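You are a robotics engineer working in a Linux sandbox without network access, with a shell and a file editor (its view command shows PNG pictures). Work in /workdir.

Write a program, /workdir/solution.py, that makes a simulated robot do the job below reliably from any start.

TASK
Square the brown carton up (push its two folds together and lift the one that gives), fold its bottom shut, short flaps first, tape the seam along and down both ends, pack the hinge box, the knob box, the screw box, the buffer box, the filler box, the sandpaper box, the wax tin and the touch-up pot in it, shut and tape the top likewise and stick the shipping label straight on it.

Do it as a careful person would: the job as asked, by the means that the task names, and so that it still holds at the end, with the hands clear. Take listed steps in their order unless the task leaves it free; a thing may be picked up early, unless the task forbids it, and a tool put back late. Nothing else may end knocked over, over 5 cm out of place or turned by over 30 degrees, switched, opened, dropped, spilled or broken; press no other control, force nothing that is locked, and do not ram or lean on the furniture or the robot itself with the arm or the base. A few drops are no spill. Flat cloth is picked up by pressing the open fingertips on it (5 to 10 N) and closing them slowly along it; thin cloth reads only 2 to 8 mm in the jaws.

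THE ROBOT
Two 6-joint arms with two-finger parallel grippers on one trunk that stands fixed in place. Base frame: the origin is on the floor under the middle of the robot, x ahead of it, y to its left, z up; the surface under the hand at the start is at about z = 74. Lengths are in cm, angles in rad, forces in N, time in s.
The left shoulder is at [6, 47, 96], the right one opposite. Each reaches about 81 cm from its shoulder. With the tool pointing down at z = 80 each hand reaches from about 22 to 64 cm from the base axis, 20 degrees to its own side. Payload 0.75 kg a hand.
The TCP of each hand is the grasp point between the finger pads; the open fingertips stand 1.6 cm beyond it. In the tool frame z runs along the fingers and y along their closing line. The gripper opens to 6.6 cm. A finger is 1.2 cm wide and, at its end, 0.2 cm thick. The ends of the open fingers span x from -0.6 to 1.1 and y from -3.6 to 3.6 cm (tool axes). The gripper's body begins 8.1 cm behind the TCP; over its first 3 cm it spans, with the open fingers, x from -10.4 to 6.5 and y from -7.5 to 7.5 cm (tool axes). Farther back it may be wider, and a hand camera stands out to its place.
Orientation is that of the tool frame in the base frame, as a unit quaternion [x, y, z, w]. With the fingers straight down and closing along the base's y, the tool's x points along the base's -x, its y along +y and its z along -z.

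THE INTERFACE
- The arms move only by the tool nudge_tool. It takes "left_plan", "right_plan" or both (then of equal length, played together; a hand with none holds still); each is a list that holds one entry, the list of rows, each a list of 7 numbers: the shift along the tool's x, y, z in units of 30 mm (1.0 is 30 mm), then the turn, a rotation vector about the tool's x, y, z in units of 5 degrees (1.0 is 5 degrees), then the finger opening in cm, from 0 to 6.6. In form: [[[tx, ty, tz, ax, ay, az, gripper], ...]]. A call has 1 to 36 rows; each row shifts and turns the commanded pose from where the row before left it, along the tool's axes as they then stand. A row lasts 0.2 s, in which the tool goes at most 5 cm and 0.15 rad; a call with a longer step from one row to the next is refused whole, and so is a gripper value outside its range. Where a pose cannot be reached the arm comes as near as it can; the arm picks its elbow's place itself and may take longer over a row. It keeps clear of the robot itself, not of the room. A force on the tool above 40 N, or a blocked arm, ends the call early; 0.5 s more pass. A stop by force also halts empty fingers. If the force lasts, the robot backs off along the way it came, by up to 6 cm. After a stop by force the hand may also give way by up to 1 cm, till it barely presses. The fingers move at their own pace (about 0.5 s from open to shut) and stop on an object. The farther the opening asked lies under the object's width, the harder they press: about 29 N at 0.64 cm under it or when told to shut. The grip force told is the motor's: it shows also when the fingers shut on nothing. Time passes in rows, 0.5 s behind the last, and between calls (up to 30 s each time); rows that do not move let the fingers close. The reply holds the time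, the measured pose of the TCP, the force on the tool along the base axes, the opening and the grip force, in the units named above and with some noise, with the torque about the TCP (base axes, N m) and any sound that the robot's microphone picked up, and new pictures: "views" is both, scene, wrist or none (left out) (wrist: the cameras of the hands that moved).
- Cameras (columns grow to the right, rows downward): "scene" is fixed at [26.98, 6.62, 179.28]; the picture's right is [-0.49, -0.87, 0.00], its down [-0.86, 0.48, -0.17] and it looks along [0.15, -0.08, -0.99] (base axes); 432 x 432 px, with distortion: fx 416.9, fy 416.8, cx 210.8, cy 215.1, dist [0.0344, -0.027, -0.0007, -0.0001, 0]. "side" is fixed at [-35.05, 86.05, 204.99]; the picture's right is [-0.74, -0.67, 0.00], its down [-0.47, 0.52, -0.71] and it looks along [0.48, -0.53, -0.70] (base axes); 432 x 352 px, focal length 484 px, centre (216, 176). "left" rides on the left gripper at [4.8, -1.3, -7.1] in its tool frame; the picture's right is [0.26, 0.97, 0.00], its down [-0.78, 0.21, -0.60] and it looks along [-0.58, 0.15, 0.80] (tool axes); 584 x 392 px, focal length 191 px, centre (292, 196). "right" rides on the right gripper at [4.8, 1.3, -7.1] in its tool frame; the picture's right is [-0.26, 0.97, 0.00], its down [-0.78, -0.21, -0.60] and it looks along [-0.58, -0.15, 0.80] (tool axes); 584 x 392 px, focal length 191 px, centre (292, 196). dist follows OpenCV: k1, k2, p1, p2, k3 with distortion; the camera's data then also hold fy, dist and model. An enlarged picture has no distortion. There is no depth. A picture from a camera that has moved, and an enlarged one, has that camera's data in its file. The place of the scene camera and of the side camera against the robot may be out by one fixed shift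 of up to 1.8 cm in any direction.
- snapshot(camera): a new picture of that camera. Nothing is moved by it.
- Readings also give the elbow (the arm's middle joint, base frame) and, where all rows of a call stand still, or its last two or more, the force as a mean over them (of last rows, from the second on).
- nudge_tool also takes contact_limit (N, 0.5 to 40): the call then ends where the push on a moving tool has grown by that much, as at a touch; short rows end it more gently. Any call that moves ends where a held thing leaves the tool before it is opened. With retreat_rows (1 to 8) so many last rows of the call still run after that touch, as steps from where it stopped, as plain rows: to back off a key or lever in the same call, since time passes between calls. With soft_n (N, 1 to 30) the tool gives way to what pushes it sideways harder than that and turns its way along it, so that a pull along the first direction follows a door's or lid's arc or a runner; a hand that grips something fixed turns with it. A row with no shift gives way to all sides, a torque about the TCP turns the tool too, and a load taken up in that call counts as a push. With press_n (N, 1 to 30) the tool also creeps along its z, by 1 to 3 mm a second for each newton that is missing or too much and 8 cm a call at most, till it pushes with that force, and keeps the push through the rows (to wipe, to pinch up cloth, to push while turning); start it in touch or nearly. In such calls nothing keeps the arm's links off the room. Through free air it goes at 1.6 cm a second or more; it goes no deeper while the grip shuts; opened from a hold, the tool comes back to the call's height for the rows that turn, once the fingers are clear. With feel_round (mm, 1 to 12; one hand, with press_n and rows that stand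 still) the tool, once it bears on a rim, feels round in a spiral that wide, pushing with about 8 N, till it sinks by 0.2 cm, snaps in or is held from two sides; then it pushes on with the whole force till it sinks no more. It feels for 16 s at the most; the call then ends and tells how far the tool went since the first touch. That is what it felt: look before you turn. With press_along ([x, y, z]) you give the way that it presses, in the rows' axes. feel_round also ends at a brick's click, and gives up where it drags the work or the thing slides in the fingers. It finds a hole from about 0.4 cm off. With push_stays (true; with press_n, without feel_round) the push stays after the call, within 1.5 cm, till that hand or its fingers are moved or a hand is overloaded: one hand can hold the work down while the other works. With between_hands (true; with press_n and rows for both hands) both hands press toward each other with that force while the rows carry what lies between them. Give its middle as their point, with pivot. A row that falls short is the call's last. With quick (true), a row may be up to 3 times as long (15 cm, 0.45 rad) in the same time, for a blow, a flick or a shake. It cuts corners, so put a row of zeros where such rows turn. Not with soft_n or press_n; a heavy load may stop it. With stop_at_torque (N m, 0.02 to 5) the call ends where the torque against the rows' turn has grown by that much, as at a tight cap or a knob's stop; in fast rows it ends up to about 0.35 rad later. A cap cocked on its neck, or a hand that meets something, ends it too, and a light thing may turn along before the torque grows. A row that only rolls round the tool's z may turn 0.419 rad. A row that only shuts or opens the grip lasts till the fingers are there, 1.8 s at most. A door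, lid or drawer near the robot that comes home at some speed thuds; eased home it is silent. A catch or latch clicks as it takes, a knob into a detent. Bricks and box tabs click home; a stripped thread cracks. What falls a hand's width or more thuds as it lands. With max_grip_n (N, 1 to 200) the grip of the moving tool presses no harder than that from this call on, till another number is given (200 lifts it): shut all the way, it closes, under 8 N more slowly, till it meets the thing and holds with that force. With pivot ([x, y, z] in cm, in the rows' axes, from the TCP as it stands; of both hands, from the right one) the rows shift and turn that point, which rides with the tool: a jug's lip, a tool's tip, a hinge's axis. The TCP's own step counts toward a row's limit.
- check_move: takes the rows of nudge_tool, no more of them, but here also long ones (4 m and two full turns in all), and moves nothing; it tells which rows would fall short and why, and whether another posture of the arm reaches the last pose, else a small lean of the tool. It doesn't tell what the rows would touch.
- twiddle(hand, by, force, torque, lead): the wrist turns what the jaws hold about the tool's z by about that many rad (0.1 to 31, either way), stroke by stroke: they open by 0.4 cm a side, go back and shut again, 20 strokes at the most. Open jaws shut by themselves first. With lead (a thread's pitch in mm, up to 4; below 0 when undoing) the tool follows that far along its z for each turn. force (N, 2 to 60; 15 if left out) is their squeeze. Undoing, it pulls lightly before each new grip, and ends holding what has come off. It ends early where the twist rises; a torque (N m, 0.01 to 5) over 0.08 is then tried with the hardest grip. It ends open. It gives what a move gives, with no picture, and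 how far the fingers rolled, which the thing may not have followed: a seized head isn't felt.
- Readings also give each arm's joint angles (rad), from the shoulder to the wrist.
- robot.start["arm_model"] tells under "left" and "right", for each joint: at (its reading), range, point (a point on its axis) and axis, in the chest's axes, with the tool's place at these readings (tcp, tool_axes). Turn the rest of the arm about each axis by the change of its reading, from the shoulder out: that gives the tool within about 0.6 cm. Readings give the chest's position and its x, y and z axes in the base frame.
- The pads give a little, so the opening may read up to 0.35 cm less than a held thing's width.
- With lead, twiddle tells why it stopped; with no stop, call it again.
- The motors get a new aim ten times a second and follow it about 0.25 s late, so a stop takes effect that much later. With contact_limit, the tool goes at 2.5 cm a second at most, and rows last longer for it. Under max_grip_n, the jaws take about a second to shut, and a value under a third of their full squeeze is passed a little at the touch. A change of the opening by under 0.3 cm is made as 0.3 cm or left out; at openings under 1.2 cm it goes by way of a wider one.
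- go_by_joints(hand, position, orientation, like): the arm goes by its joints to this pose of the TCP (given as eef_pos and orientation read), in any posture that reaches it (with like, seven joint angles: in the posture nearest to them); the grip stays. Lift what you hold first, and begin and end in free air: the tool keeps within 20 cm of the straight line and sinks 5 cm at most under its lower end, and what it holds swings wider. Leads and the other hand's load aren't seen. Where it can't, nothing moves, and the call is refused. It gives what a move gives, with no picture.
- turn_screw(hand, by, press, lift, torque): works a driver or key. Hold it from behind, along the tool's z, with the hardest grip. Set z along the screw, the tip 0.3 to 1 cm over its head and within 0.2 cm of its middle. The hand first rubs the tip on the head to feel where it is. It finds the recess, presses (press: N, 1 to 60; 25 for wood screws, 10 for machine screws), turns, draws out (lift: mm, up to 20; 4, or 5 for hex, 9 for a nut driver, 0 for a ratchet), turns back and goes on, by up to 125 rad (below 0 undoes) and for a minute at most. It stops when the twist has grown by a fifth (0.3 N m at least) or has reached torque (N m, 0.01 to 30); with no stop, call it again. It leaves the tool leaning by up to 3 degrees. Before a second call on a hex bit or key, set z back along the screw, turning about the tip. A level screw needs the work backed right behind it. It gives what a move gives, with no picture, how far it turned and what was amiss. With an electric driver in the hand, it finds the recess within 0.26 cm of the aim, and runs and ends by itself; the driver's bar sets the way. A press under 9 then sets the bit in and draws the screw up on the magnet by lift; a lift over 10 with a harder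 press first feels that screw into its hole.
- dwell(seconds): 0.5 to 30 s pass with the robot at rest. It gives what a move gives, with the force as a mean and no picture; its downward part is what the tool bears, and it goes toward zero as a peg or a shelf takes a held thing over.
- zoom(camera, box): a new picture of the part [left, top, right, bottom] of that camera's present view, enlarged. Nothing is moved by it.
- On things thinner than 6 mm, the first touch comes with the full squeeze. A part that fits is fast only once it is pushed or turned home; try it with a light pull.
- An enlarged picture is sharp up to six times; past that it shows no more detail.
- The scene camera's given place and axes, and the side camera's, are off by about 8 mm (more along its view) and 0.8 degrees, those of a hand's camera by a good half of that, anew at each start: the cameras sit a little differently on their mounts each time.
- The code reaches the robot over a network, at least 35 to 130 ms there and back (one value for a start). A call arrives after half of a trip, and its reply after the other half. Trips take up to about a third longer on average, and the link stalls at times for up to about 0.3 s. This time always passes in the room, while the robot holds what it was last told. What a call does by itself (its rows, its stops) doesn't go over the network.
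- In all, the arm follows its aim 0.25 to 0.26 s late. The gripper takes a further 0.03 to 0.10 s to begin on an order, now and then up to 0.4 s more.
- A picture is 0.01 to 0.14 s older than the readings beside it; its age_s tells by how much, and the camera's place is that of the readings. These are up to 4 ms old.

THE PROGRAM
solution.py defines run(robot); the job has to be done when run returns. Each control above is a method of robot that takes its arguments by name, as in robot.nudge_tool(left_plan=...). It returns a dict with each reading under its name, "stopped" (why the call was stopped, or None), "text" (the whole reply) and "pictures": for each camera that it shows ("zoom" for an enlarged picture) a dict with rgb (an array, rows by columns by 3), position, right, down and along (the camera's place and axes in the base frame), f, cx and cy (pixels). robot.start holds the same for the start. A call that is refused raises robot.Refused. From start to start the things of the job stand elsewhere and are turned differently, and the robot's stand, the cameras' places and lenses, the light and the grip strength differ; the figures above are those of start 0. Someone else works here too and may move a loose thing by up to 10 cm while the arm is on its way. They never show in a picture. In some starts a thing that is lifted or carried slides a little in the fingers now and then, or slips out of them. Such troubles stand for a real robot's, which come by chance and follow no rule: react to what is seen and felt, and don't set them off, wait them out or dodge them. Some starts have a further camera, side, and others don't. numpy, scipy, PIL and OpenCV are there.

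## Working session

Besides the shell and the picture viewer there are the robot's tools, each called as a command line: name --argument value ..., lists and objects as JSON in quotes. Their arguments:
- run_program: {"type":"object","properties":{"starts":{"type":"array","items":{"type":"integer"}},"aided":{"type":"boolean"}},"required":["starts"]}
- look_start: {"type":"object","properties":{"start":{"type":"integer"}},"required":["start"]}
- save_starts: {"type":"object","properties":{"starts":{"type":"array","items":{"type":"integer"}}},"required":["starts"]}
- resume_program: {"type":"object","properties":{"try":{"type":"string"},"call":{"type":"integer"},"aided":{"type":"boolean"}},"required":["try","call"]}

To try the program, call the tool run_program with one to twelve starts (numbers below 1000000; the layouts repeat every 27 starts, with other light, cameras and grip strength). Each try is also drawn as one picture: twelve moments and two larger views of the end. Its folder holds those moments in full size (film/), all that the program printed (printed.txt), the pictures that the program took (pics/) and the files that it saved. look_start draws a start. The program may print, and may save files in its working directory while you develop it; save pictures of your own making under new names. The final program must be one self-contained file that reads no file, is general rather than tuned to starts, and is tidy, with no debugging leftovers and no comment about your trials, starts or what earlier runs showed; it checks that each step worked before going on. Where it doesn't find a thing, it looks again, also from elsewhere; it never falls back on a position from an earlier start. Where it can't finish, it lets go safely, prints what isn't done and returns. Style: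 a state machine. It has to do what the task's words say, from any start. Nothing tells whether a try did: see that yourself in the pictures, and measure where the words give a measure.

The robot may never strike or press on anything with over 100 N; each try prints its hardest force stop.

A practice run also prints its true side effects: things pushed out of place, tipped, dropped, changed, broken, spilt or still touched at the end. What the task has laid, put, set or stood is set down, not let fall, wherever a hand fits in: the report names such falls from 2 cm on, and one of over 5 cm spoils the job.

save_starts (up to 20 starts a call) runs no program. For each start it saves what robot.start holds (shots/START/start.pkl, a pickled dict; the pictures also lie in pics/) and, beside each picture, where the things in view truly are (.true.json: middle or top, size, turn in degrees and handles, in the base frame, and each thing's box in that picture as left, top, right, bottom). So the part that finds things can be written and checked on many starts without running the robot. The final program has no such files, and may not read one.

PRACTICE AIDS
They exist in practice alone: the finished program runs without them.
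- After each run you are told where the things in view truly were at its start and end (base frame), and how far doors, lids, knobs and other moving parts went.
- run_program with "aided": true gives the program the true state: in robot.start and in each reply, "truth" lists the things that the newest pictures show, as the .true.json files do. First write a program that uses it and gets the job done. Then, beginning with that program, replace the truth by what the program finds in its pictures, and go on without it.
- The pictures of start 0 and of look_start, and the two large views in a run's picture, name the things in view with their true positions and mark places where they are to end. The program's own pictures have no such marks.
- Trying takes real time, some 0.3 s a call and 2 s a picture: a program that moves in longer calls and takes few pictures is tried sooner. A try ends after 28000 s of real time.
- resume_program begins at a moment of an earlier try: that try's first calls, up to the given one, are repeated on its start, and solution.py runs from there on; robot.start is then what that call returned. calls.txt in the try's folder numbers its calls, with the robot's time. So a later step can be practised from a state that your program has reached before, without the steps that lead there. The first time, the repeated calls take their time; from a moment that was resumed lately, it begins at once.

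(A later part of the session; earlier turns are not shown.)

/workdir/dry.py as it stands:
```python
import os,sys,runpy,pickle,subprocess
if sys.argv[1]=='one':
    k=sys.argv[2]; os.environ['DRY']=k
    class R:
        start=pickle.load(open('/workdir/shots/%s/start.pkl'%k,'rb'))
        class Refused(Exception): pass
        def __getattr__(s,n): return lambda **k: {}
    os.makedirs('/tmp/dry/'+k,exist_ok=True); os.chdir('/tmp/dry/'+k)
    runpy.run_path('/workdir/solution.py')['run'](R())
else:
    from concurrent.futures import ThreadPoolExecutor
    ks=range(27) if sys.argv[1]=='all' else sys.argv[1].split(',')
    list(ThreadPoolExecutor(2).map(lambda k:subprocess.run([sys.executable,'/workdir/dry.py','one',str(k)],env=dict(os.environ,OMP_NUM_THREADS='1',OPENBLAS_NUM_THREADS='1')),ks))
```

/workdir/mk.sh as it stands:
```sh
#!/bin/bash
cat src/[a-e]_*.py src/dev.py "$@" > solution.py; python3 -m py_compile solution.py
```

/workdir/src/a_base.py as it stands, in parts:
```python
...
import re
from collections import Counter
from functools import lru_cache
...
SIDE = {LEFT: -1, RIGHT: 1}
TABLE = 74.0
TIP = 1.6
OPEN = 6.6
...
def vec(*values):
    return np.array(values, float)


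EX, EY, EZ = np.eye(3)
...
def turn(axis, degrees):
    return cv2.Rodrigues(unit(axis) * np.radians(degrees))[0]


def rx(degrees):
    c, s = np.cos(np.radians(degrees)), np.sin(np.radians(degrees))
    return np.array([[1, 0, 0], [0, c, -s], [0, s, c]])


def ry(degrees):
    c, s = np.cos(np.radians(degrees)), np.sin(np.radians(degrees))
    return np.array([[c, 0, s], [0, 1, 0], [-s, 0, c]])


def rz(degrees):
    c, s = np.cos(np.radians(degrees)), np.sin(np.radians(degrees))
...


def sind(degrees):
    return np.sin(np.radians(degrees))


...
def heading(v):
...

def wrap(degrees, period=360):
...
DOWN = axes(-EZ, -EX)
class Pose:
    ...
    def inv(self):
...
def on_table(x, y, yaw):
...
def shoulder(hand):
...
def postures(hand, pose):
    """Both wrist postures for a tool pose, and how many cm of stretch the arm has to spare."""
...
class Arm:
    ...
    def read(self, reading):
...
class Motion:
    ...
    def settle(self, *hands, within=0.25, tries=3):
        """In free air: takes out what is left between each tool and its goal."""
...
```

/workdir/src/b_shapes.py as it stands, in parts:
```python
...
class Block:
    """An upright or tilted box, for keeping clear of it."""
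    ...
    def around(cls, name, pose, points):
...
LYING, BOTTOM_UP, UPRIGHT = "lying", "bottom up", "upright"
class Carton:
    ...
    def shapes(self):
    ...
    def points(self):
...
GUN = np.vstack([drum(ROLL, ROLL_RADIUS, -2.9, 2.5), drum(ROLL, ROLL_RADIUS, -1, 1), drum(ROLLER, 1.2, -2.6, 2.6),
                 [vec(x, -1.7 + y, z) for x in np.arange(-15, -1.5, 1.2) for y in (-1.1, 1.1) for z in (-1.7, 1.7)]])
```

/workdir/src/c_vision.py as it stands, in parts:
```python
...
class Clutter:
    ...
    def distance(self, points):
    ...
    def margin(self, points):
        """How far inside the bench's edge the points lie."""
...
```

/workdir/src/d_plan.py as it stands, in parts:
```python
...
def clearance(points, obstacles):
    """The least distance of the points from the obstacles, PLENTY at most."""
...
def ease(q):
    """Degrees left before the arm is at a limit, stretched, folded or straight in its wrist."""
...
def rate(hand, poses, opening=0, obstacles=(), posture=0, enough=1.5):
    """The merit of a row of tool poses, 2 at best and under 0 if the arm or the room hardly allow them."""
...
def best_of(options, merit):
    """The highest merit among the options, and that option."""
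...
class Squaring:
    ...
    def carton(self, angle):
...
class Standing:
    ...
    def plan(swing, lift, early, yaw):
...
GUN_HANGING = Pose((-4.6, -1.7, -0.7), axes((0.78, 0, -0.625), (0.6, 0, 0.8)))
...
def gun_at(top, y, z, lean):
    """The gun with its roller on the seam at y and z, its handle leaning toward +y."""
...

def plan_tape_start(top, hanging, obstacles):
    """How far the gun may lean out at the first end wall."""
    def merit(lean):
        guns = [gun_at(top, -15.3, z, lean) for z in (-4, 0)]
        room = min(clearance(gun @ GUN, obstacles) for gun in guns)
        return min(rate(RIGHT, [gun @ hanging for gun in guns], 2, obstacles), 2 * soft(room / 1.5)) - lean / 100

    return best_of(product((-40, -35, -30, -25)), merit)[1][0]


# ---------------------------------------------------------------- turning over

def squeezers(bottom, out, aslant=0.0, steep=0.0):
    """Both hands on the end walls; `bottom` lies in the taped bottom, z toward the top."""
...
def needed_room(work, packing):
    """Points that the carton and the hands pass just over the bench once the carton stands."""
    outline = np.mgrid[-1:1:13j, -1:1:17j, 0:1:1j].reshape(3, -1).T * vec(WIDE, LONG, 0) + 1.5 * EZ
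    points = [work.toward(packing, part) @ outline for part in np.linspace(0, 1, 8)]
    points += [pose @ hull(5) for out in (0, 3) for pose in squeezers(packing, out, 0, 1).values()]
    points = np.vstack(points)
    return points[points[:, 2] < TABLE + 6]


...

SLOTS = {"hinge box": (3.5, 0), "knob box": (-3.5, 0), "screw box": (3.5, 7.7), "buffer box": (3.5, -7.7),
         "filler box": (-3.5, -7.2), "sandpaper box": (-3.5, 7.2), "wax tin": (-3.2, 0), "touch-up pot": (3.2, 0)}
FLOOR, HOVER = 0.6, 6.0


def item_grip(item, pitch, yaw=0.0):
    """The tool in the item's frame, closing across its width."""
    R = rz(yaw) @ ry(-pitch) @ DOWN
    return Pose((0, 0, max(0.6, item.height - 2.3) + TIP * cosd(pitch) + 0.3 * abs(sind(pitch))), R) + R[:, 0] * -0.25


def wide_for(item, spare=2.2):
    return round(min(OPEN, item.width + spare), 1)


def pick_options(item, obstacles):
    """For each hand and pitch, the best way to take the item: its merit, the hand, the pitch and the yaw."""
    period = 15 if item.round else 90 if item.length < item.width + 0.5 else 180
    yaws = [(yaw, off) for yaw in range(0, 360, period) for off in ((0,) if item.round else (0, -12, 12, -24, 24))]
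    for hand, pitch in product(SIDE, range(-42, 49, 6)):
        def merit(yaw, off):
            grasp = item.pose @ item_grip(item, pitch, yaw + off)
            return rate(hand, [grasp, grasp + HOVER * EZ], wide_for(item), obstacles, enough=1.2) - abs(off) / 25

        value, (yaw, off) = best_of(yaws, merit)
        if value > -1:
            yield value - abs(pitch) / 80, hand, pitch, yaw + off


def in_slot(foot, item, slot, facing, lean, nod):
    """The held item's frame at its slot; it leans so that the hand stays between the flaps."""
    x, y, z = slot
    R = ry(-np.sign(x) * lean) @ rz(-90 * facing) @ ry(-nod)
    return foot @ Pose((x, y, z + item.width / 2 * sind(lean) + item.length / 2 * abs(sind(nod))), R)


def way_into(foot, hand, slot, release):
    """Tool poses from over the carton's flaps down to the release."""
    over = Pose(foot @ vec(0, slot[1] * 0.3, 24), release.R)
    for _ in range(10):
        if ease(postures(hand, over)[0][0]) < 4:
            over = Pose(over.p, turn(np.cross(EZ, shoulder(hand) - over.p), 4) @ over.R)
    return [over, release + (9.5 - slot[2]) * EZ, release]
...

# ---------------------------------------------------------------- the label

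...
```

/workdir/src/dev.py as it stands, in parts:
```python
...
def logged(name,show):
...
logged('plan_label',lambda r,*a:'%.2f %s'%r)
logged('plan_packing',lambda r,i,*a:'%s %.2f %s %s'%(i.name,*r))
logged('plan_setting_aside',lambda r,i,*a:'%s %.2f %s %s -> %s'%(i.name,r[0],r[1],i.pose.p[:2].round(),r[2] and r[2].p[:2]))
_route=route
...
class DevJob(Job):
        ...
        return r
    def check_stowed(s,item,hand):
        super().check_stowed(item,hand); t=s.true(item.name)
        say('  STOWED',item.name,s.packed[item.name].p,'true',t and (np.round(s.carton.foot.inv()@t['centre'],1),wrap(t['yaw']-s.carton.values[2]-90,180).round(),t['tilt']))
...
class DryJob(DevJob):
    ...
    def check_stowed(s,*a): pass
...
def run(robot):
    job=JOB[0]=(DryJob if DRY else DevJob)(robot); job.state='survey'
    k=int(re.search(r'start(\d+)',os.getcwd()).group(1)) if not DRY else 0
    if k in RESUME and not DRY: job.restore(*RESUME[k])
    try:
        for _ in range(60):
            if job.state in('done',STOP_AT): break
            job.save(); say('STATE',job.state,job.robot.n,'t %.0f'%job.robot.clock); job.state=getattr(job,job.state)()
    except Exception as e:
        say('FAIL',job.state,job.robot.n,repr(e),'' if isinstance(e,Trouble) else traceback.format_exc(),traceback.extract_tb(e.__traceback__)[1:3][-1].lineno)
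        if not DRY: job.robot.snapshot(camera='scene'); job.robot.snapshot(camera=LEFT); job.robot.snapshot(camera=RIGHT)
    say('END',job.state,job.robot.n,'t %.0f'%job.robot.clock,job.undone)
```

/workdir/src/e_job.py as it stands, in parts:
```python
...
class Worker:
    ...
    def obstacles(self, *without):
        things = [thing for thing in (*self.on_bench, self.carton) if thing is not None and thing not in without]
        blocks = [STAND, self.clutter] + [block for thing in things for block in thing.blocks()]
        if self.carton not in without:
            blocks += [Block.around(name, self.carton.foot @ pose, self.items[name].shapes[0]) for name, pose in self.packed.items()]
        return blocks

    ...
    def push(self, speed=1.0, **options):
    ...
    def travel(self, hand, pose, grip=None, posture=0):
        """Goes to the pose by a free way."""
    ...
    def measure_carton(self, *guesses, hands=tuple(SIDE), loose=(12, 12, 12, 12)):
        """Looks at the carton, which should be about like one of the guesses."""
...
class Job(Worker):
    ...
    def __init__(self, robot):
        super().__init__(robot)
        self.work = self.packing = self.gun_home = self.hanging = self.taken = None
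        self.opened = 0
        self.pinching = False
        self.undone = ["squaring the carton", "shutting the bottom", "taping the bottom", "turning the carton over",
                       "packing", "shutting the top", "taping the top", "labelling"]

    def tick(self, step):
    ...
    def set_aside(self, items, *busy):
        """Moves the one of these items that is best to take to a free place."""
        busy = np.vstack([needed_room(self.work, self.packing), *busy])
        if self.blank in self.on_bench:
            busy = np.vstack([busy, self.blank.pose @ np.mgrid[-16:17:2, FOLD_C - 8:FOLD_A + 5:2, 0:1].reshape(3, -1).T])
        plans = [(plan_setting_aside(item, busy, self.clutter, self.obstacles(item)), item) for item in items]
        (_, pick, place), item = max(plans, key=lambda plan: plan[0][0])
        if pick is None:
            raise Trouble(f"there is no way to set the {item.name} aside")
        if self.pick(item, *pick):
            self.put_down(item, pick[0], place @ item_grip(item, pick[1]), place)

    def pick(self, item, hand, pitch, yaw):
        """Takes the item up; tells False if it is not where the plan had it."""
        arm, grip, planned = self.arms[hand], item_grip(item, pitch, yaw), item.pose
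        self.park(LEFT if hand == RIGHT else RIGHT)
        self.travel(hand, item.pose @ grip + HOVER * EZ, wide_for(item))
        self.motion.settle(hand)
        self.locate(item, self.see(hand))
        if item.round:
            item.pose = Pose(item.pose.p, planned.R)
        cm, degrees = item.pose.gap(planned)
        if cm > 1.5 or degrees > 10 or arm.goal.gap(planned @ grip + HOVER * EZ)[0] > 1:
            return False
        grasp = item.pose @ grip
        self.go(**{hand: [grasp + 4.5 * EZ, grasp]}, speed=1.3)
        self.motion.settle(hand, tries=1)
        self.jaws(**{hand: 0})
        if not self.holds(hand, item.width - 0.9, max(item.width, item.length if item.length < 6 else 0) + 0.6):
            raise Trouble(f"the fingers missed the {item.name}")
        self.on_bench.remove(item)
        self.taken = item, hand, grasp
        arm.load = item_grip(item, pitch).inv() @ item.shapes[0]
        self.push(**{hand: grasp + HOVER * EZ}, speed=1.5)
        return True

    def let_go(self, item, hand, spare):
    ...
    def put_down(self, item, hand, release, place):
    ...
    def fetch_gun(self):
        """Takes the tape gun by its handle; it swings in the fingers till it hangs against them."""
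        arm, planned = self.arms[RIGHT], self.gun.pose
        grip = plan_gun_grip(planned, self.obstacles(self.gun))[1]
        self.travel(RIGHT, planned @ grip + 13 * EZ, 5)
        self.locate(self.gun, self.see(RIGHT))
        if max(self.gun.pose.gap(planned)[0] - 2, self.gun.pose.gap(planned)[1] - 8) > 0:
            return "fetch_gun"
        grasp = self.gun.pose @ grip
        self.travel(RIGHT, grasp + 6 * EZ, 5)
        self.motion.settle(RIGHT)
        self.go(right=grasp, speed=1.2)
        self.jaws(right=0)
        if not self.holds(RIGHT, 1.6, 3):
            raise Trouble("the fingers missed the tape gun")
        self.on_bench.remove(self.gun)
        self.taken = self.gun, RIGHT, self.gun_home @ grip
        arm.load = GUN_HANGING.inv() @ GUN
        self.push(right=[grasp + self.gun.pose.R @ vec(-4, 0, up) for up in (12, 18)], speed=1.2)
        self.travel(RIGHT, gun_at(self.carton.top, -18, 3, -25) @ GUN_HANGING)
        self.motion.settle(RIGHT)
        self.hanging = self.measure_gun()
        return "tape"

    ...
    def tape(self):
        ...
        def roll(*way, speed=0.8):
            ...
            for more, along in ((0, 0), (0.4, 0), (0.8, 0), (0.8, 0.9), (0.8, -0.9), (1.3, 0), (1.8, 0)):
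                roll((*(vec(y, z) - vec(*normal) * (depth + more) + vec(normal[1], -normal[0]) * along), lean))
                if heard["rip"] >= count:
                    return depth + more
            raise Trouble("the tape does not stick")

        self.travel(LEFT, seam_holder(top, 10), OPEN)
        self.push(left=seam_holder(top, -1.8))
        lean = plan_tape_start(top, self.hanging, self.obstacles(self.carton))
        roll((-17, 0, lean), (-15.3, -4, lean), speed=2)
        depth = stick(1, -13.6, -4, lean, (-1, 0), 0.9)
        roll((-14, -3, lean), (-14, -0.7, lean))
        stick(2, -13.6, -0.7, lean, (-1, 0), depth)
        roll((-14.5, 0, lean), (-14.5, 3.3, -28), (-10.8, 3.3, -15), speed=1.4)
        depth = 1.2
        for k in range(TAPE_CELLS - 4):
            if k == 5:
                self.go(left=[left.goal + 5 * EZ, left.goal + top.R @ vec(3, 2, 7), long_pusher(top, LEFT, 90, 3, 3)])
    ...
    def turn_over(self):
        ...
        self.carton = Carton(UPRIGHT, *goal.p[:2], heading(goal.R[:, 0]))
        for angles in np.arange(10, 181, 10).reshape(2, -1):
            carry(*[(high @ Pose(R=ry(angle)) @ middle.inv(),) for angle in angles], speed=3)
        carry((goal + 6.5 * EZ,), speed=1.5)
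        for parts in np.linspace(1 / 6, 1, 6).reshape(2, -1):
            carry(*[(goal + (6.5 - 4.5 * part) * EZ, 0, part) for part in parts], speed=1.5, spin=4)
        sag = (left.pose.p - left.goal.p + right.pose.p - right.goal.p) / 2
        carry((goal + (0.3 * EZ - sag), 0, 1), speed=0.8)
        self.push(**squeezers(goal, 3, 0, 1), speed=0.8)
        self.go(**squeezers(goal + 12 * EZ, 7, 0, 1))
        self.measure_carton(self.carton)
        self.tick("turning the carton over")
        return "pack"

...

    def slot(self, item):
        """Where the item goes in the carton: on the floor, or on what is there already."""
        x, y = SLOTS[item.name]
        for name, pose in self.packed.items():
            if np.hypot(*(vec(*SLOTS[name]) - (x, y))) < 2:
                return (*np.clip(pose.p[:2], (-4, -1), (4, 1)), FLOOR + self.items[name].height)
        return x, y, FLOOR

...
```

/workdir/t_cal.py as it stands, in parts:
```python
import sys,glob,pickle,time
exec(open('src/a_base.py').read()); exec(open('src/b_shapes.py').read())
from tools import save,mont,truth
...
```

View /workdir/v/a.png

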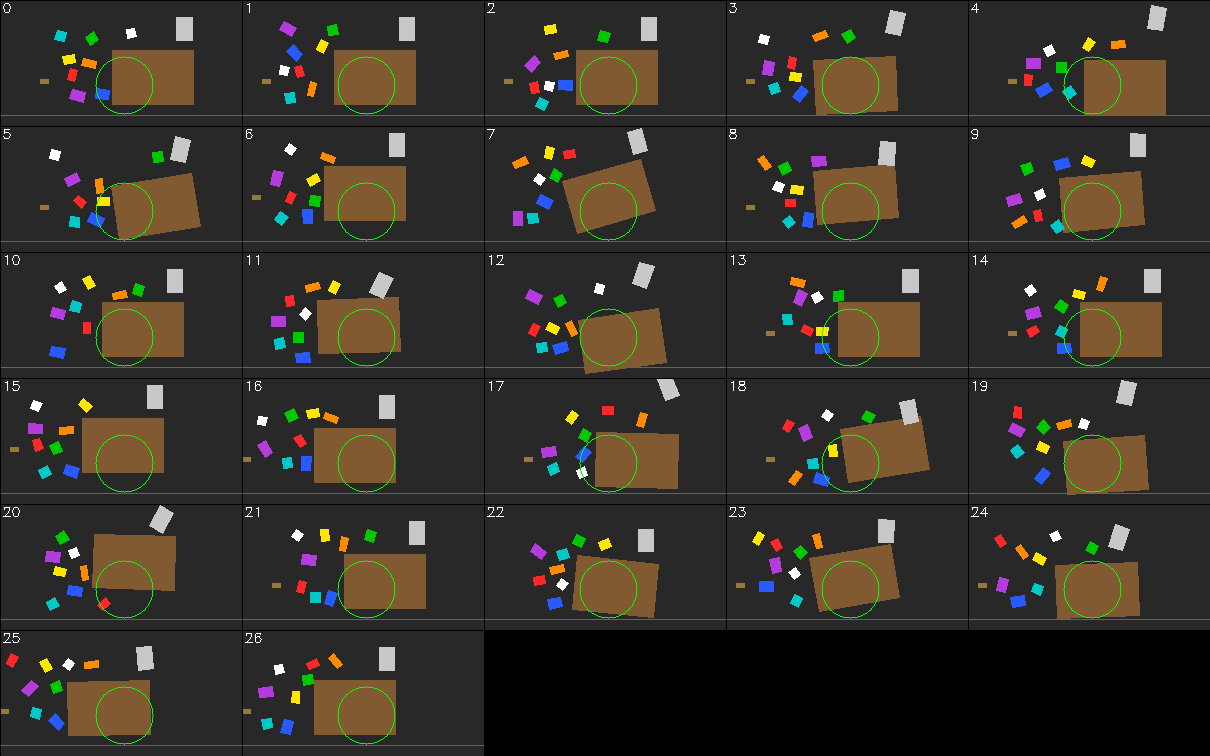

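```bash
cd /workdir; python3 - <<'E'
import re
p=open('src/d_plan.py').read()
a=p.index('def plan_tape_start'); b=p.index('# ---------------------------------------------------------------- turning over')
p=p[:a]+'''def plan_tape_start(top, obstacles):
    """How far the gun may lean out at the first end wall."""
    def merit(lean):
        return min(0.8, *(clearance(gun_at(top, -15.3, z, lean) @ GUN, obstacles) for z in (-4, 0))) - lean / 100

    return best_of(product((-40, -35, -30, -25)), merit)[1][0]


'''+p[b:]
p=p.replace("for out in (0, 3) for pose in squeezers","for out in (0, 1.8) for pose in squeezers")
a=p.index('SLOTS = {'); b=p.index('# ---------------------------------------------------------------- the label')
p=p[:a]+'''FLOOR, HOVER = 0.6, 6.0
LONG_ENDS, SHORT_ENDS, ON_TOP = [(3.5, 1), (3.5, -1)], [(-3.5, 1), (-3.5, -1)], (3, 0)
SLOTS = {"filler box": LONG_ENDS, "sandpaper box": LONG_ENDS, "buffer box": [*SHORT_ENDS, ON_TOP],
         "wax tin": [*SHORT_ENDS, ON_TOP], "screw box": [*SHORT_ENDS, ON_TOP], "hinge box": [(3.7, 0)],
         "knob box": [(-3.7, 0.3), (-3.7, -0.3)], "touch-up pot": [(-3.7, 0.3), (-3.7, -0.3)]}
Pick = namedtuple("Pick", "hand pitch yaw lean")


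def item_grip(item, pitch, yaw=0.0, lean=0.0):
    """The tool in the item's frame, closing across its width."""
    R = rz(yaw) @ rx(lean) @ ry(-pitch) @ DOWN
    tips = max(0.6 + 2.6 * abs(sind(lean)), item.height - 2.3) + 0.3 * abs(sind(pitch))
    return Pose(EZ * (tips - TIP * R[2, 2]) + R[:, 1] * R[2, 1] * (item.height / 2 - tips - TIP) - 0.25 * R[:, 0], R)


def wide_for(item, spare=2.2):
    return round(min(OPEN, item.width + spare), 1)


def pick_options(item, obstacles):
    """For each hand and pitch, the best way to take the item with its merit, best first."""
    period = 15 if item.round else 90 if item.length < item.width + 0.5 else 180
    found = []
    for hand, pitch in product(SIDE, range(-48, 49, 6)):
        def merit(yaw, off, lean):
            grasp = item.pose @ item_grip(item, pitch, yaw + off, lean)
            above = [grasp, grasp + 4 * EZ]
            return rate(hand, above, wide_for(item, 2.2 + abs(off) / 20), obstacles, enough=1.2) - abs(off) / 30 - abs(lean) / 15

        value, style = best_of(product(range(0, 360, period), [0] if item.round else (0, -12, 12, -24, 24), [0]), merit)
        if value < 0.8 and not item.round:
            value, style = best_of(product(range(0, 360, period), (0, -12, 12, -24, 24), (0, -9, 9, -17, 17)), merit)
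        if value > -2.5:
            found.append((value - abs(pitch) / 80, Pick(hand, pitch, style[0] + style[1], style[2])))
    return sorted(found, reverse=True)


def in_slot(foot, item, place, facing, lean, nod):
    """The held item's frame at its place; it leans so that the hand stays between the flaps."""
    x, y, z = place
    R = ry(-np.sign(x) * lean) @ rz(-90 * facing) @ ry(-nod)
    return foot @ Pose((x, y, z + item.width / 2 * sind(lean) + item.length / 2 * abs(sind(nod))), R)


def way_into(foot, hand, place, release):
    """Tool poses from over the carton's flaps down to the release."""
    over = Pose(foot @ vec(0, place[1] * 0.3, 24), release.R)
    for _ in range(10):
        if ease(postures(hand, over)[0][0]) < 4:
            over = Pose(over.p, turn(np.cross(EZ, shoulder(hand) - over.p), 4) @ over.R)
    return [over, release + (8.5 - place[2]) * EZ, release]


def plan_packing(item, picks, foot, place, obstacles):
    """The merit, the best of the picks and the way of holding the item at its place (facing, lean, nod)."""
    def merit(pick, facing, lean, nod):
        release = in_slot(foot, item, place, facing, lean, nod) @ item_grip(item, pick.pitch)
        way = [release + (8.5 - place[2]) * part * EZ for part in (0, 0.5, 1)]
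        return rate(pick.hand, way, wide_for(item, 1.2), obstacles, enough=0.7) - abs(nod) / 25 - lean / 100

    found = (-np.inf, None, None)
    for taking, pick in picks:
        if taking + 1.85 + min(taking, 1.85) > found[0]:
            placing, style = best_of(product([pick], (1, -1), (15, 19, 23), (0, -8, 8, -14, 14)), merit)
            found = max(found, (taking + placing + min(taking, placing), pick, style[1:]), key=lambda one: one[0])
    return found


def plan_setting_aside(item, busy, clutter, obstacles):
    """The merit, the pick and the held item's frame at a free place, away from the `busy` points."""
    places = np.mgrid[24:66:1.5, -60:44:1.5, TABLE + 1:TABLE + 2].reshape(3, -1).T
    free = np.min([cKDTree(busy[:, :2]).query(places[:, :2])[0] + 0.5, clutter.margin(places) + 1,
                   *(obstacle.distance(places) for obstacle in obstacles)], axis=0) - np.hypot(item.length, item.width) / 2

    found = (-np.inf, None, None)
    for taking, pick in pick_options(item, obstacles)[:10]:
        stretch = np.linalg.norm((places - shoulder(pick.hand))[:, :2], axis=1)
        liking = 1.5 * np.minimum(free / 2.5, 1) - np.maximum(stretch - 52, 0) / 14 - np.maximum(26 - stretch, 0) / 10
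        liking[(free < 0.3) | (stretch > 57 + 20 * abs(sind(pick.pitch)))] = -np.inf
        for _ in range(5):
            k = liking.argmax()
            if taking + 2 + min(taking, 2) + liking[k] <= found[0]:
                break
            spot, outward = places[k, :2], heading(places[k] - shoulder(pick.hand))

            def merit(aside):
                release = on_table(*spot, outward + aside) @ item_grip(item, pick.pitch)
                return rate(pick.hand, [release, release + 4 * EZ], wide_for(item), obstacles) - abs(wrap(aside, 180)) / 90

            placing, (aside,) = best_of(product(range(-180, 180, 30)), merit)
            found = max(found, (taking + placing + min(taking, placing) + liking[k], pick, on_table(*spot, outward + aside)),
                        key=lambda one: one[0])
            liking[np.linalg.norm(places - places[k], axis=1) < 5] = -np.inf
    return found


'''+p[b:]
open('src/d_plan.py','w').write(p)
p=open('src/a_base.py').read()
p=p.replace("from collections import Counter","from collections import Counter, namedtuple")
open('src/a_base.py','w').write(p)

p=open('src/e_job.py').read()
p=p.replace('''            blocks += [Block.around(name, self.carton.foot @ pose, self.items[name].shapes[0]) for name, pose in self.packed.items()]
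''','''            blocks += [Block.around(name, self.carton.foot @ pose, self.items[name].shapes[0] * vec(0.6, 0.4, 0.7))
                       for name, pose in self.packed.items()]
''')
p=p.replace('''        if self.pick(item, *pick):
            self.put_down(item, pick[0], place @ item_grip(item, pick[1]), place)

    def pick(self, item, hand, pitch, yaw):''','''        if self.pick(item, *pick):
            self.put_down(item, pick.hand, place @ item_grip(item, pick.pitch), place)

    def pick(self, item, hand, pitch, yaw, lean):''')
p=p.replace("item_grip(item, pitch, yaw), item.pose","item_grip(item, pitch, yaw, lean), item.pose")
p=p.replace("self.travel(hand, item.pose @ grip + HOVER * EZ, wide_for(item))","self.travel(hand, item.pose @ grip + HOVER * EZ, wide_for(item, 2.2 + abs(wrap(yaw, 90)) / 20 * (not item.round)))")
a=p.index('    def slot(self, item):'); b=p.index('    def check_stowed')
p=p[:a]+'''    def free_places(self, item):
        """The slots left for the item, each with its place in the carton; the last flat item goes on the hinge box."""
        for slot in SLOTS[item.name]:
            if slot == ON_TOP and len(self.packed) == len(self.items) - 1 and slot not in self.filled:
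                x, y, _ = np.clip(self.packed["hinge box"].p, (2, -1.5, 0), (4.2, 1.5, 0))
                yield slot, (x - 0.5, y, FLOOR + self.items["hinge box"].height)
            elif slot != ON_TOP and slot not in self.filled:
                yield slot, (slot[0], slot[1] * (11.1 - item.length / 2), FLOOR)

    def pack(self):
        """Packs the next item that can be taken well: the flat ones go under the short flaps, the tall ones between."""
        waiting = [self.items[name] for name in SLOTS if name not in self.packed]
        if not waiting:
            self.tick("packing")
            self.measure_carton(self.carton)
            return "fold_short"
        plans = []
        for item in waiting:
            obstacles, places = self.obstacles(item), list(self.free_places(item))
            picks = places and pick_options(item, obstacles)
            plans += [(*plan_packing(item, picks, self.carton.foot, place, obstacles), item, slot, place) for slot, place in places]
            if any(plan[0] > 2.5 for plan in plans):
                break
        merit, pick, style, item, slot, place = max(plans, key=lambda plan: plan[0])
        fresh = {plan[3] for plan in plans} - self.moved
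        if merit < 0.5 and fresh or pick is None:
            self.moved.add(self.set_aside(fresh or waiting))
        elif self.pick(item, *pick):
            self.stow(item, pick, place, style)
            self.filled.add(slot)
        return "pack"

    def stow(self, item, pick, place, style):
        hand, foot = pick.hand, self.carton.foot
        over, inside, release = way_into(foot, hand, place, in_slot(foot, item, place, *style) @ item_grip(item, pick.pitch))
        self.travel(hand, over)
        self.push(**{hand: inside}, speed=2)
        self.motion.settle(hand)
        self.push(**{hand: release + 0.3 * EZ}, speed=1.2)
        self.let_go(item, hand, 1.2)
        item.pose = foot @ Pose(place, rz(90))
        self.packed[item.name] = foot.inv() @ item.pose
        self.push(**{hand: [inside, over]}, speed=2)
        self.check_stowed(item, hand)

'''+p[b:]
p=p.replace('''            self.put_down(item, pick.hand, place @ item_grip(item, pick.pitch), place)
''','''            self.put_down(item, pick.hand, place @ item_grip(item, pick.pitch), place)
            return item
''')
p=p.replace("        self.opened = 0\n","        self.filled, self.moved = set(), set()\n        self.opened = 0\n")
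p=p.replace("gun_at(self.carton.top, -18, 3, -25) @ GUN_HANGING","gun_at(self.carton.top, -18, -3 * (self.carton.stance == BOTTOM_UP), -25) @ GUN_HANGING")
p=p.replace("plan_tape_start(top, self.hanging, self.obstacles(self.carton))","plan_tape_start(top, self.obstacles(self.carton))")
p=p.replace("roll((-17, 0, lean), (-15.3, -4, lean), speed=2)","roll((-17, -2, lean), (-15.3, -4, lean), speed=2)")
p=p.replace("self.push(**squeezers(goal, 3, 0, 1), speed=0.8)","self.push(**squeezers(goal, 1.8, 0, 1), speed=0.8)")
open('src/e_job.py','w').write(p)
p=open('src/dev.py').read()
p=p.replace("logged('plan_packing',lambda r,i,*a:'%s %.2f %s %s'%(i.name,*r))","logged('plan_packing',lambda r,i,pk,f,pl,o:'%s %.2f %s %s at %s best pick %.2f'%(i.name,r[0],r[1] and tuple(r[1]),r[2],np.round(pl,1),pk[0][0] if pk else -9))\nlogged('pick_options',lambda r,i,*a:'%s %s %d'%(i.name,i.pose.p[:2].round(),len(r)))")
p=p.replace("r[0],r[1],i.pose.p[:2].round()","r[0],r[1] and tuple(r[1]),i.pose.p[:2].round()")
p=p.replace("for _ in range(60):","for _ in range(45):")
open('src/dev.py','w').write(p)
E
./mk.sh; time python3 dry.py 2,17; for k in 2 17; do cut -c1-170 /tmp/dry/$k/log.txt | head -90; done
```

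```text
STATE survey 0 t 0
STATE clear 0 t 0
  PLAN pick_options knob box [28. 26.] 17 0.6s
  PLAN plan_setting_aside knob box 7.42 ('left', 0, 0, 0) [28. 26.] -> [27. 33.] 0.6s
  PLAN plan_squaring 3.81 pull 0 shift 9 x 3.3 stop (24, 0) fork (6.0, 0) 0.5s
STATE square 9 t 19
  PLAN plan_squaring 3.81 pull 0 shift 9 x 3.3 stop (24, 0) fork (6.0, 0) 0.6s
STATE assess 18 t 43
STATE stand 22 t 52
  PLAN plan_standing 2.33 lift 10 early 1 yaw 45.0 swing 35 0.3s
STATE fold_short 31 t 73
STATE fold_long 53 t 118
STATE fetch_gun 63 t 141
  PLAN plan_gun_grip 1.93 off 0 0.0s
STATE tape 70 t 163
  PLAN plan_tape_start -40 0.0s
  WARN tape:1830 right slack -7 at 2/5 q=[5. 55. 21. 54. 97. -25.]
STATE return_gun 95 t 215
STATE check_seam 100 t 231
STATE turn_over 104 t 243
STATE pack 125 t 292
  PLAN pick_options filler box [52. 16.] 17 0.3s
  PLAN plan_packing filler box 5.20 ('left', -18, 180, 0) (1, 19, 0) at [3.5 7.6 0.6] best pick 2.00 0.5s
  PLAN plan_packing filler box 4.30 ('left', -24, 180, 0) (-1, 19, 0) at [3.5 -7.6 0.6] best pick 2.00 0.4s
STATE pack 135 t 316
  PLAN pick_options sandpaper box [48. 30.] 17 0.3s
  PLAN plan_packing sandpaper box 4.33 ('left', -24, 0, 0) (-1, 19, 0) at [3.5 -7.6 0.6] best pick 2.00 0.3s
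STATE pack 144 t 340
  PLAN pick_options buffer box [36. 30.] 17 0.5s
  PLAN plan_packing buffer box 3.02 ('left', -18, 180, 0) (1, 19, 0) at [-3.5 8.4 0.6] best pick 1.27 0.9s
  PLAN plan_packing buffer box 3.90 ('left', 42, 0, 0) (1, 23, 0) at [-3.5 -8.4 0.6] best pick 1.27 0.4s
  WARN stow:1957 left/carton 0.2 at 6/8
  WARN stow:1963 left/carton 0.2 at 4/12
STATE pack 153 t 368
  PLAN pick_options wax tin [62. -6.] 7 0.2s
  PLAN plan_packing wax tin 4.25 ('right', 42, 60, 0) (-1, 23, 0) at [-3.5 8.6 0.6] best pick 1.44 0.1s
  WARN pick:1627 right/wax tin 0.1 at 4/6
  WARN stow:1957 right/carton 0.2 at 6/8
  WARN stow:1963 right/carton 0.2 at 4/12
STATE pack 163 t 392
  PLAN pick_options hinge box [37. 14.] 25 1.2s
  PLAN plan_packing hinge box 4.35 ('left', -12, 180, 0) (1, 19, 14) at [3.7 0. 0.6] best pick 1.85 0.2s
STATE pack 173 t 418
  PLAN pick_options knob box [27. 33.] 17 0.6s
  PLAN plan_packing knob box 4.99 ('left', 6, 90, 0) (1, 19, 0) at [-3.7 2.6 0.6] best pick 2.00 0.5s
  PLAN plan_packing knob box 4.84 ('left', 24, 90, 0) (1, 19, 0) at [-3.7 -2.6 0.6] best pick 2.00 0.3s
STATE pack 182 t 441
  PLAN pick_options touch-up pot [36. 22.] 17 0.4s
  PLAN plan_packing touch-up pot 4.84 ('left', 24, 15, 0) (1, 19, 0) at [-3.7 -2.7 0.6] best pick 2.00 0.4s
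STATE pack 191 t 462
  PLAN pick_options screw box [65. 21.] 12 0.4s
  PLAN plan_packing screw box 1.12 ('left', 42, 0, 17) (1, 19, -14) at [3.2 0. 4.2] best pick 0.06 0.2s
STATE pack 200 t 481
STATE fold_short 204 t 489
STATE fold_long 218 t 522
STATE fetch_gun 228 t 543
  PLAN plan_gun_grip 1.93 off 0 0.0s
STATE tape 235 t 565
  PLAN plan_tape_start -30 0.0s
STATE return_gun 260 t 616
STATE check_seam 265 t 632
STATE take_label 269 t 643
  PLAN plan_label 1.88 (10, 15) 0.1s
  WARN take_label:1986 right/shipping label 0.2 at 0/3
STATE lay_label 277 t 662
  WARN lay_label:2006 right slack 0 at 8/9 q=[86. 55. 45. 119. -105. 18.]
STATE press_label 283 t 675
STATE finish 297 t 705
END done 299 t 712 []
STATE survey 0 t 0
STATE clear 0 t 0
  PLAN pick_options hinge box [41. 5.] 34 0.5s
  PLAN plan_setting_aside hinge box 7.47 ('left', 0, 180, 0) [41. 5.] -> [45. 12.] 0.6s
  PLAN pick_options knob box [34. 20.] 20 0.6s
  PLAN plan_setting_aside knob box 7.38 ('left', 0, 0, 0) [34. 20.] -> [48. 13.5] 0.7s
  PLAN pick_options touch-up pot [32. 6.] 34 0.6s
  PLAN plan_setting_aside touch-up pot 7.46 ('left', 0, 0, 0) [32. 6.] -> [45. 13.5] 0.7s
  PLAN pick_options knob box [34. 20.] 20 0.6s
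  PLAN plan_setting_aside knob box 7.35 ('left', 0, 0, 0) [34. 20.] -> [60. 43.5] 0.7s
  PLAN pick_options touch-up pot [32. 6.] 34 0.6s
  PLAN plan_setting_aside touch-up pot 7.35 ('right', 6, 165, 0) [32. 6.] -> [30. -60.] 0.6s
  PLAN pick_options knob box [34. 20.] 20 0.7s
  PLAN plan_setting_aside knob box 7.35 ('left', 0, 0, 0) [34. 20.] -> [60. 43.5] 0.7s
  PLAN plan_squaring 3.33 pull 6 shift 0 x 0 stop (24, 0) fork (6.0, 0) 0.6s
STATE square 27 t 61
  PLAN plan_squaring 3.33 pull 6 shift 0 x 0 stop (24, 0) fork (6.0, 0) 0.6s
STATE assess 36 t 87
STATE stand 40 t 96
  PLAN plan_standing 2.12 lift 10 early 1 yaw 45.0 swing 25 0.3s
STATE fold_short 49 t 117
STATE fold_long 71 t 162
STATE fetch_gun 81 t 185
  PLAN plan_gun_grip 2.00 off 0 0.0s
STATE tape 88 t 206
  PLAN plan_tape_start -40 0.0s
  WARN tape:1830 right slack -7 at 2/5 q=[5. 55. 21. 54. 97. -25.]
STATE return_gun 113 t 258
STATE check_seam 118 t 274
STATE turn_over 122 t 285
STATE pack 143 t 335
  PLAN pick_options filler box [59. -25.] 17 0.3s
  PLAN plan_packing filler box 5.20 ('right', -18, 180, 0) (1, 19, 0) at [3.5 7.6 0.6] best pick 2.00 0.5s
  PLAN plan_packing filler box 5.20 ('right', -18, 180, 0) (-1, 19, 0) at [3.5 -7.6 0.6] best pick 2.00 0.5s
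STATE pack 153 t 361
  PLAN pick_options sandpaper box [43. 22.] 16 0.7s
  PLAN plan_packing sandpaper box 5.20 ('left', -18, 180, 0) (1, 19, 0) at [3.5 7.6 0.6] best pick 2.00 0.3s
STATE pack 163 t 383
  PLAN pick_options buffer box [64. -8.] 8 0.4s
  PLAN plan_packing buffer box 0.80 ('right', 42, 156, -9) (-1, 23, 0) at [-3.5 8.4 0.6] best pick -0.30 0.2s
  PLAN plan_packing buffer box 0.80 ('right', 42, 156, -9) (1, 23, 0) at [-3.5 -8.4 0.6] best pick -0.30 0.4s
  PLAN pick_options wax tin [51. 4.] 21 0.3s
  PLAN plan_packing wax tin 2.87 ('left', 12, 75, 0) (1, 19, -14) at [-3.5 8.6 0.6] best pick 1.81 0.5s
  PLAN plan_packing wax tin 3.66 ('left', -30, 225, 0) (-1, 23, -8) at [-3.5 -8.6 0.6] best pick 1.81 0.2s
  WARN pick:1627 left/wax tin 0.0 at 4/6
  WARN stow:1957 left/carton 0.3 at 5/7
  WARN stow:1963 left/carton 0.3 at 4/11
STATE pack 172 t 404
  PLAN pick_options buffer box [64. -8.] 8 0.4s
  PLAN plan_packing buffer box 0.80 ('right', 42, 156, -9) (-1, 23, 0) at [-3.5 8.4 0.6] best pick -0.30 0.3s
  PLAN pick_options screw box [60. 10.] 14 0.3s
  PLAN plan_packing screw box 2.51 ('left', -18, 12, 0) (1, 19, 0) at [-3.5 8.2 0.6] best pick 1.70 0.5s
STATE pack 181 t 434
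  PLAN pick_options hinge box [45. 12.] 17 0.5s
  PLAN plan_packing hinge box 3.65 ('left', 12, 204, 0) (1, 19, 0) at [3.7 0. 0.6] best pick 1.05 0.2s
  ROUTE left room 0.6 at 18/20 carton 1.2s
  WARN pick:1627 left/hinge box 0.2 at 5/6
STATE pack 190 t 458
  PLAN pick_options knob box [60. 44.] 17 0.5s
  PLAN plan_packing knob box 4.99 ('left', 6, 0, 0) (1, 19, 0) at [-3.7 2.6 0.6] best pick 2.00 0.5s
  PLAN plan_packing knob box 4.84 ('left', 24, 90, 0) (1, 19, 0) at [-3.7 -2.6 0.6] best pick 2.00 0.4s
STATE pack 199 t 480
  PLAN pick_options touch-up pot [30. -60.] 17 0.4s
  PLAN plan_packing touch-up pot 5.30 ('right', 0, 0, 0) (-1, 19, 0) at [-3.7 -2.7 0.6] best pick 2.00 0.5s
STATE pack 209 t 506
  PLAN pick_options buffer box [64. -8.] 8 0.4s
  PLAN plan_packing buffer box 0.30 ('right', 42, 156, -9) (1, 19, -14) at [3.2 0. 4.2] best pick -0.30 0.5s
  PLAN pick_options buffer box [64. -8.] 8 0.4s
  PLAN plan_setting_aside buffer box 2.90 ('right', -48, -24, 9) [64. -8.] -> [27. -31.5] 0.4s
STATE pack 217 t 530
  PLAN pick_options buffer box [27. -32.] 17 0.4s
  PLAN plan_packing buffer box 4.40 ('right', 6, 0, 0) (-1, 15, 0) at [3.2 0. 4.2] best pick 2.00 0.7s
STATE pack 226 t 547
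STATE fold_short 230 t 558
STATE fold_long 244 t 590
STATE fetch_gun 254 t 611
  PLAN plan_gun_grip 2.00 off 0 0.0s
STATE tape 261 t 633
  PLAN plan_tape_start -40 0.0s
STATE return_gun 286 t 685
STATE check_seam 291 t 700
STATE take_label 295 t 712
  PLAN plan_label -4.14 (0, 27) 0.1s
  WARN take_label:1982 right/tape gun -0.5 at 2/3
  WARN take_label:1984 right/tape gun -0.5 at 0/4
  WARN take_label:1986 right/tape gun 0.3 at 0/3
STATE lay_label 303 t 732
  WARN lay_label:1998 right slack -3 at 25/26 q=[78. 54. 49. 111. -108. 19.]
  WARN lay_label:2001 right slack -2 at 0/7 q=[78. 55. 49. 111. -107. 21.]
  WARN lay_label:2002 right slack 0 at 0/8 q=[78. 61. 50. 114. -105. 28.]
real	0m27.934s
user	0m45.894s
sys	0m0.180s
```

```bash
cd /workdir; grep -n "def tape" -A42 exp/g.py | cut -c1-200; grep -n "label" -il exp/*.py
```

```text
69:def tape(m,C,off=(-.3,-.6,.7)):
70-    L,R=m.arms.values(); n=[0]
71-    def g(y,z,th): return gun(C,y+off[1],z+off[2],th,x=off[0])
72-    def see(y,cam='scene'):
73-        look(m,C@vec(0,y,0),14,cam)
74-        if not DRY and m.robot.truth.get('red tape gun',{}).get('n')==m.robot.n: say('    roller',C.inv()@truegun(m)@ROLLER)
75-    def go(*way,speed=.8,spin=5):
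76-        m.move(right=[g(*w) for w in way],speed=speed,spin=spin,free=False); n[0]+=1 if DRY else heard(m,'rip')
77-    def stick(k,y,z,th,nrm,d):
78-        for more,along in((0,0),(.4,0),(.8,0),(.8,.9),(.8,-.9),(1.3,0)):
79-            go((y-nrm[0]*(d+more)+nrm[1]*along,z-nrm[1]*(d+more)-nrm[0]*along,th))
80-            if n[0]>=k: return d+more
81-        see(y); raise Trouble('cell %d'%k)
82-    m.world=None
83-    go((-15.3,-4,-40),speed=2); see(-12)
84-    d=stick(1,-13.6,-4,-40,(-1,0),.9)
85-    go((-14,-3,-40),(-14,-.7,-40)); stick(2,-13.6,-.7,-40,(-1,0),d); see(-12)
86-    go((-14.5,0,-40),(-14.5,3.3,-28),(-10.8,3.3,-15),speed=1.4); d=1.2
87-    for k in range(9):
88-        if k==5:
89-            see(0)
90-            m.move(left=[L.goal+vec(0,0,5),L.goal+vec(0,0,7)+C.R@vec(3,2,0),longpusher(C,LEFT,90,3,r=3,y=0)]); n[0]+=0 if DRY else heard(m,'rip')
91-            m.move(left=longpusher(C,LEFT,90,-2.8,r=3,y=0),speed=1,free=False)
92-        d=stick(3+k,-10.8+2.7*k,1.5,-15+k*k*.47,(0,1),d)
93-    see(8)
94-    go((11.5,2.5,25),(15,2.5,50),(14.7,-.7,58),speed=1.4)
95-    d=stick(12,13.6,-.7,58,(1,0),1.3); see(10)
96-    go((13.8,-1,58),(13.8,-3.6,58)); d=stick(13,13.6,-3.6,58,(1,0),d); see(10)
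97-    for th in(45,38,30):
98-        go((13.6-d,-3.8,th))
99-        if DRY or heard(m,'snap'): break
100-    see(10)
101-    go((16,-4,th),(16,4,20),speed=1.5)
102-def squeezer(U,h,out=0,swing=0,pitch=0,gap=5):
103-    s=SIDE[h]; lean=rx(-s*pitch)@rz(swing)
104-    up=EZ*gap/2*(1 if pitch>=0 else -1)
105-    return U@tip_at(vec(0,-s*(LONG+out+.5*abs(sind(swing))),6.4)+up-lean@up,lean@axes((0,s,0),EX))
106-def blocks_up(U,**k): return carton_blocks(U@Pose((0,0,10.1)),**k)
107-def flip(m,C,E):
108-    U=C@Pose(R=ry(180)); mid=Pose((0,0,6.5)); L,R=m.arms.values(); out=[-.9]
109-    def hands(U,out,a=0,b=0): return {LEFT:squeezer(U,LEFT,out,41*a,25*b-12*a),RIGHT:squeezer(U,RIGHT,out,19*a,22*b)}
110-    def carry(ws,**k):
111-        m.move(**through(*[hands(U,out[0],a,b) for U,a,b in ws]),free=False,**k)
exp/e30.py
exp/e31.py
exp/e32.py
```

```bash
cd /workdir; time python3 dry.py all; for k in $(seq 0 26); do echo "== $k $(tail -1 /tmp/dry/$k/log.txt) aside $(grep -c setting_aside /tmp/dry/$k/log.txt)"; grep -E "FAIL|plan_squaring|plan_standing|plan_label|plan_gun" /tmp/dry/$k/log.txt | sed 's/ PLAN plan_//; s/ [0-9.]*s$//' | uniq | cut -c1-150 | tr '\n' ';'; echo; done
```

```text
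== 0 END done 299 t 719 [] aside 1
 squaring 4.08 pull 0 shift 0 x 0 stop (24, 0) fork (6.0, 0); standing 2.33 lift 10 early 1 yaw 45.0 swing 35; gun_grip 2.00 off 0; label 1.88 (10, 15);
== 1 END done 288 t 684 [] aside 0
 squaring 4.19 pull 0 shift 3 x 0 stop (24, 0) fork (6.0, 0); standing 2.33 lift 10 early 1 yaw 45.0 swing 35; gun_grip 1.70 off 6; label 1.88 (10, 15);
== 2 END done 299 t 712 [] aside 1
 squaring 3.81 pull 0 shift 9 x 3.3 stop (24, 0) fork (6.0, 0); standing 2.33 lift 10 early 1 yaw 45.0 swing 35; gun_grip 1.93 off 0; label 1.88 (10, 15);
== 3 END done 299 t 709 [] aside 1
 squaring 4.17 pull 0 shift 6 x 0 stop (24, 0) fork (4.0, 0); standing 2.33 lift 10 early 1 yaw 45.0 swing 35; gun_grip 1.70 off 6; label 1.88 (10, 15);
== 4 END done 311 t 745 [] aside 3
 squaring 3.93 pull 0 shift 0 x 0 stop (24, 0) fork (4.0, 0); standing 2.27 lift 10 early 1 yaw 45.0 swing 35; gun_grip 2.00 off 0; label 1.88 (10, 15);
== 5 END done 315 t 751 [] aside 6
 squaring 3.84 pull 0 shift 3 x 0 stop (24, 0) fork (6.0, 0); standing 2.10 lift 10 early 1 yaw 45.0 swing 45; gun_grip 2.00 off 0; label 1.88 (10, 15);
== 6 END done 305 t 710 [] aside 2
 squaring 3.42 pull 0 shift 9 x 3.3 stop (14, 15) fork (6.0, 12); standing 2.33 lift 10 early 1 yaw 45.0 swing 35; gun_grip 1.40 off 12; label 1.88 (10, 15);
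== 7 END survey 0 t 0 ['squaring the carton', 'shutting the bottom', 'taping the bottom', 'turning the carton over', 'packing', 'shutting the top', 'taping the top', 'labelling'] aside 0
FAIL survey 0 IndexError('list index out of range') Traceback (most recent call last):;
== 8 END done 305 t 706 [] aside 3
 squaring -4.21 pull 3 shift 6 x 0 stop (24, 0) fork (4.0, 0); standing 2.33 lift 10 early 1 yaw 45.0 swing 35; gun_grip 1.40 off 12; label 1.88 (10, 15);
== 9 END survey 0 t 0 ['squaring the carton', 'shutting the bottom', 'taping the bottom', 'turning the carton over', 'packing', 'shutting the top', 'taping the top', 'labelling'] aside 0
FAIL survey 0 IndexError('list index out of range') Traceback (most recent call last):;
== 10 END survey 0 t 0 ['squaring the carton', 'shutting the bottom', 'taping the bottom', 'turning the carton over', 'packing', 'shutting the top', 'taping the top', 'labelling'] aside 0
FAIL survey 0 IndexError('list index out of range') Traceback (most recent call last):;
== 11 END survey 0 t 0 ['squaring the carton', 'shutting the bottom', 'taping the bottom', 'turning the carton over', 'packing', 'shutting the top', 'taping the top', 'labelling'] aside 0
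FAIL survey 0 IndexError('list index out of range') Traceback (most recent call last):;
== 12 END done 315 t 737 [] aside 6
 squaring 3.34 pull 0 shift 3 x 0 stop (24, 0) fork (6.0, 12); standing 2.12 lift 10 early 1 yaw 45.0 swing 25; gun_grip 1.40 off 12; label 1.67 (10, 21);
== 13 END done 307 t 736 [] aside 3
 squaring 3.79 pull 3 shift 0 x 0 stop (24, 0) fork (6.0, 0); standing 2.33 lift 10 early 1 yaw 45.0 swing 35; gun_grip 2.00 off 0; label 1.88 (10, 15);
== 14 END done 307 t 736 [] aside 3
 squaring 3.66 pull 0 shift 3 x 0 stop (24, 0) fork (6.0, 0); standing 2.33 lift 10 early 1 yaw 45.0 swing 35; gun_grip 2.00 off 0; label 1.88 (10, 15);
== 15 END done 305 t 724 [] aside 2
 squaring 3.93 pull 0 shift 9 x 0 stop (24, 0) fork (6.0, 0); standing 2.33 lift 10 early 1 yaw 45.0 swing 35; gun_grip 1.40 off 12; label 1.88 (10, 15);
== 16 END done 288 t 690 [] aside 0
 squaring 3.61 pull 0 shift 15 x 3.3 stop (14, 0) fork (6.0, 12); standing 2.33 lift 10 early 1 yaw 45.0 swing 35; gun_grip 1.52 off 6; label 1.49 (20, 21);
== 17 END done 325 t 786 [] aside 7
 squaring 3.33 pull 6 shift 0 x 0 stop (24, 0) fork (6.0, 0); standing 2.12 lift 10 early 1 yaw 45.0 swing 25; gun_grip 2.00 off 0; label -4.14 (0, 27);
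== 18 END done 317 t 765 [] aside 6
 squaring 3.33 pull 6 shift 0 x 0 stop (24, 0) fork (6.0, 0); standing 2.10 lift 10 early 1 yaw 45.0 swing 45; gun_grip 2.00 off 0; label 1.88 (10, 15);
== 19 END survey 0 t 0 ['squaring the carton', 'shutting the bottom', 'taping the bottom', 'turning the carton over', 'packing', 'shutting the top', 'taping the top', 'labelling'] aside 0
FAIL survey 0 IndexError('list index out of range') Traceback (most recent call last):;
== 20 END done 299 t 711 [] aside 1
 squaring -2.13 pull 0 shift 3 x -3.3 stop (4, 0) fork (4.0, 24); standing 2.33 lift 10 early 1 yaw 45.0 swing 35; gun_grip 2.00 off 0; label 1.75 (10, 21);
== 21 END done 307 t 717 [] aside 3
 squaring 3.99 pull 0 shift 3 x 0 stop (14, 0) fork (6.0, 0); standing 2.33 lift 10 early 1 yaw 45.0 swing 35; gun_grip 2.00 off 0; label 1.88 (10, 15);
== 22 END survey 0 t 0 ['squaring the carton', 'shutting the bottom', 'taping the bottom', 'turning the carton over', 'packing', 'shutting the top', 'taping the top', 'labelling'] aside 0
FAIL survey 0 IndexError('list index out of range') Traceback (most recent call last):;
== 23 END done 297 t 708 [] aside 1
 squaring 3.97 pull 3 shift 6 x 0 stop (24, 0) fork (6.0, 0); standing 2.33 lift 10 early 1 yaw 45.0 swing 35; gun_grip 1.70 off 6; label 1.88 (10, 15);
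== 24 END done 290 t 679 [] aside 0
 squaring 4.14 pull 0 shift 6 x 0 stop (14, 0) fork (4.0, 0); standing 2.31 lift 10 early 1 yaw 45.0 swing 35; gun_grip 1.70 off 6; label 1.35 (40, 15);
== 25 END done 297 t 682 [] aside 1
 squaring 4.00 pull 0 shift 15 x 0 stop (24, 0) fork (6.0, 0); standing 2.33 lift 10 early 1 yaw 45.0 swing 35; gun_grip 1.70 off 6; label 1.56 (10, 27);
== 26 END pack 171 t 406 ['packing', 'shutting the top', 'taping the top', 'labelling'] aside 1
 squaring 3.53 pull 3 shift 15 x 0 stop (24, 0) fork (6.0, 0); standing 2.33 lift 10 early 1 yaw 45.0 swing 35; gun_grip 1.52 off 6;FAIL pack 171 Trouble('there is no way to set the filler box aside') 1609;
real	3m9.366s
user	6m14.340s
sys	0m1.413s
```

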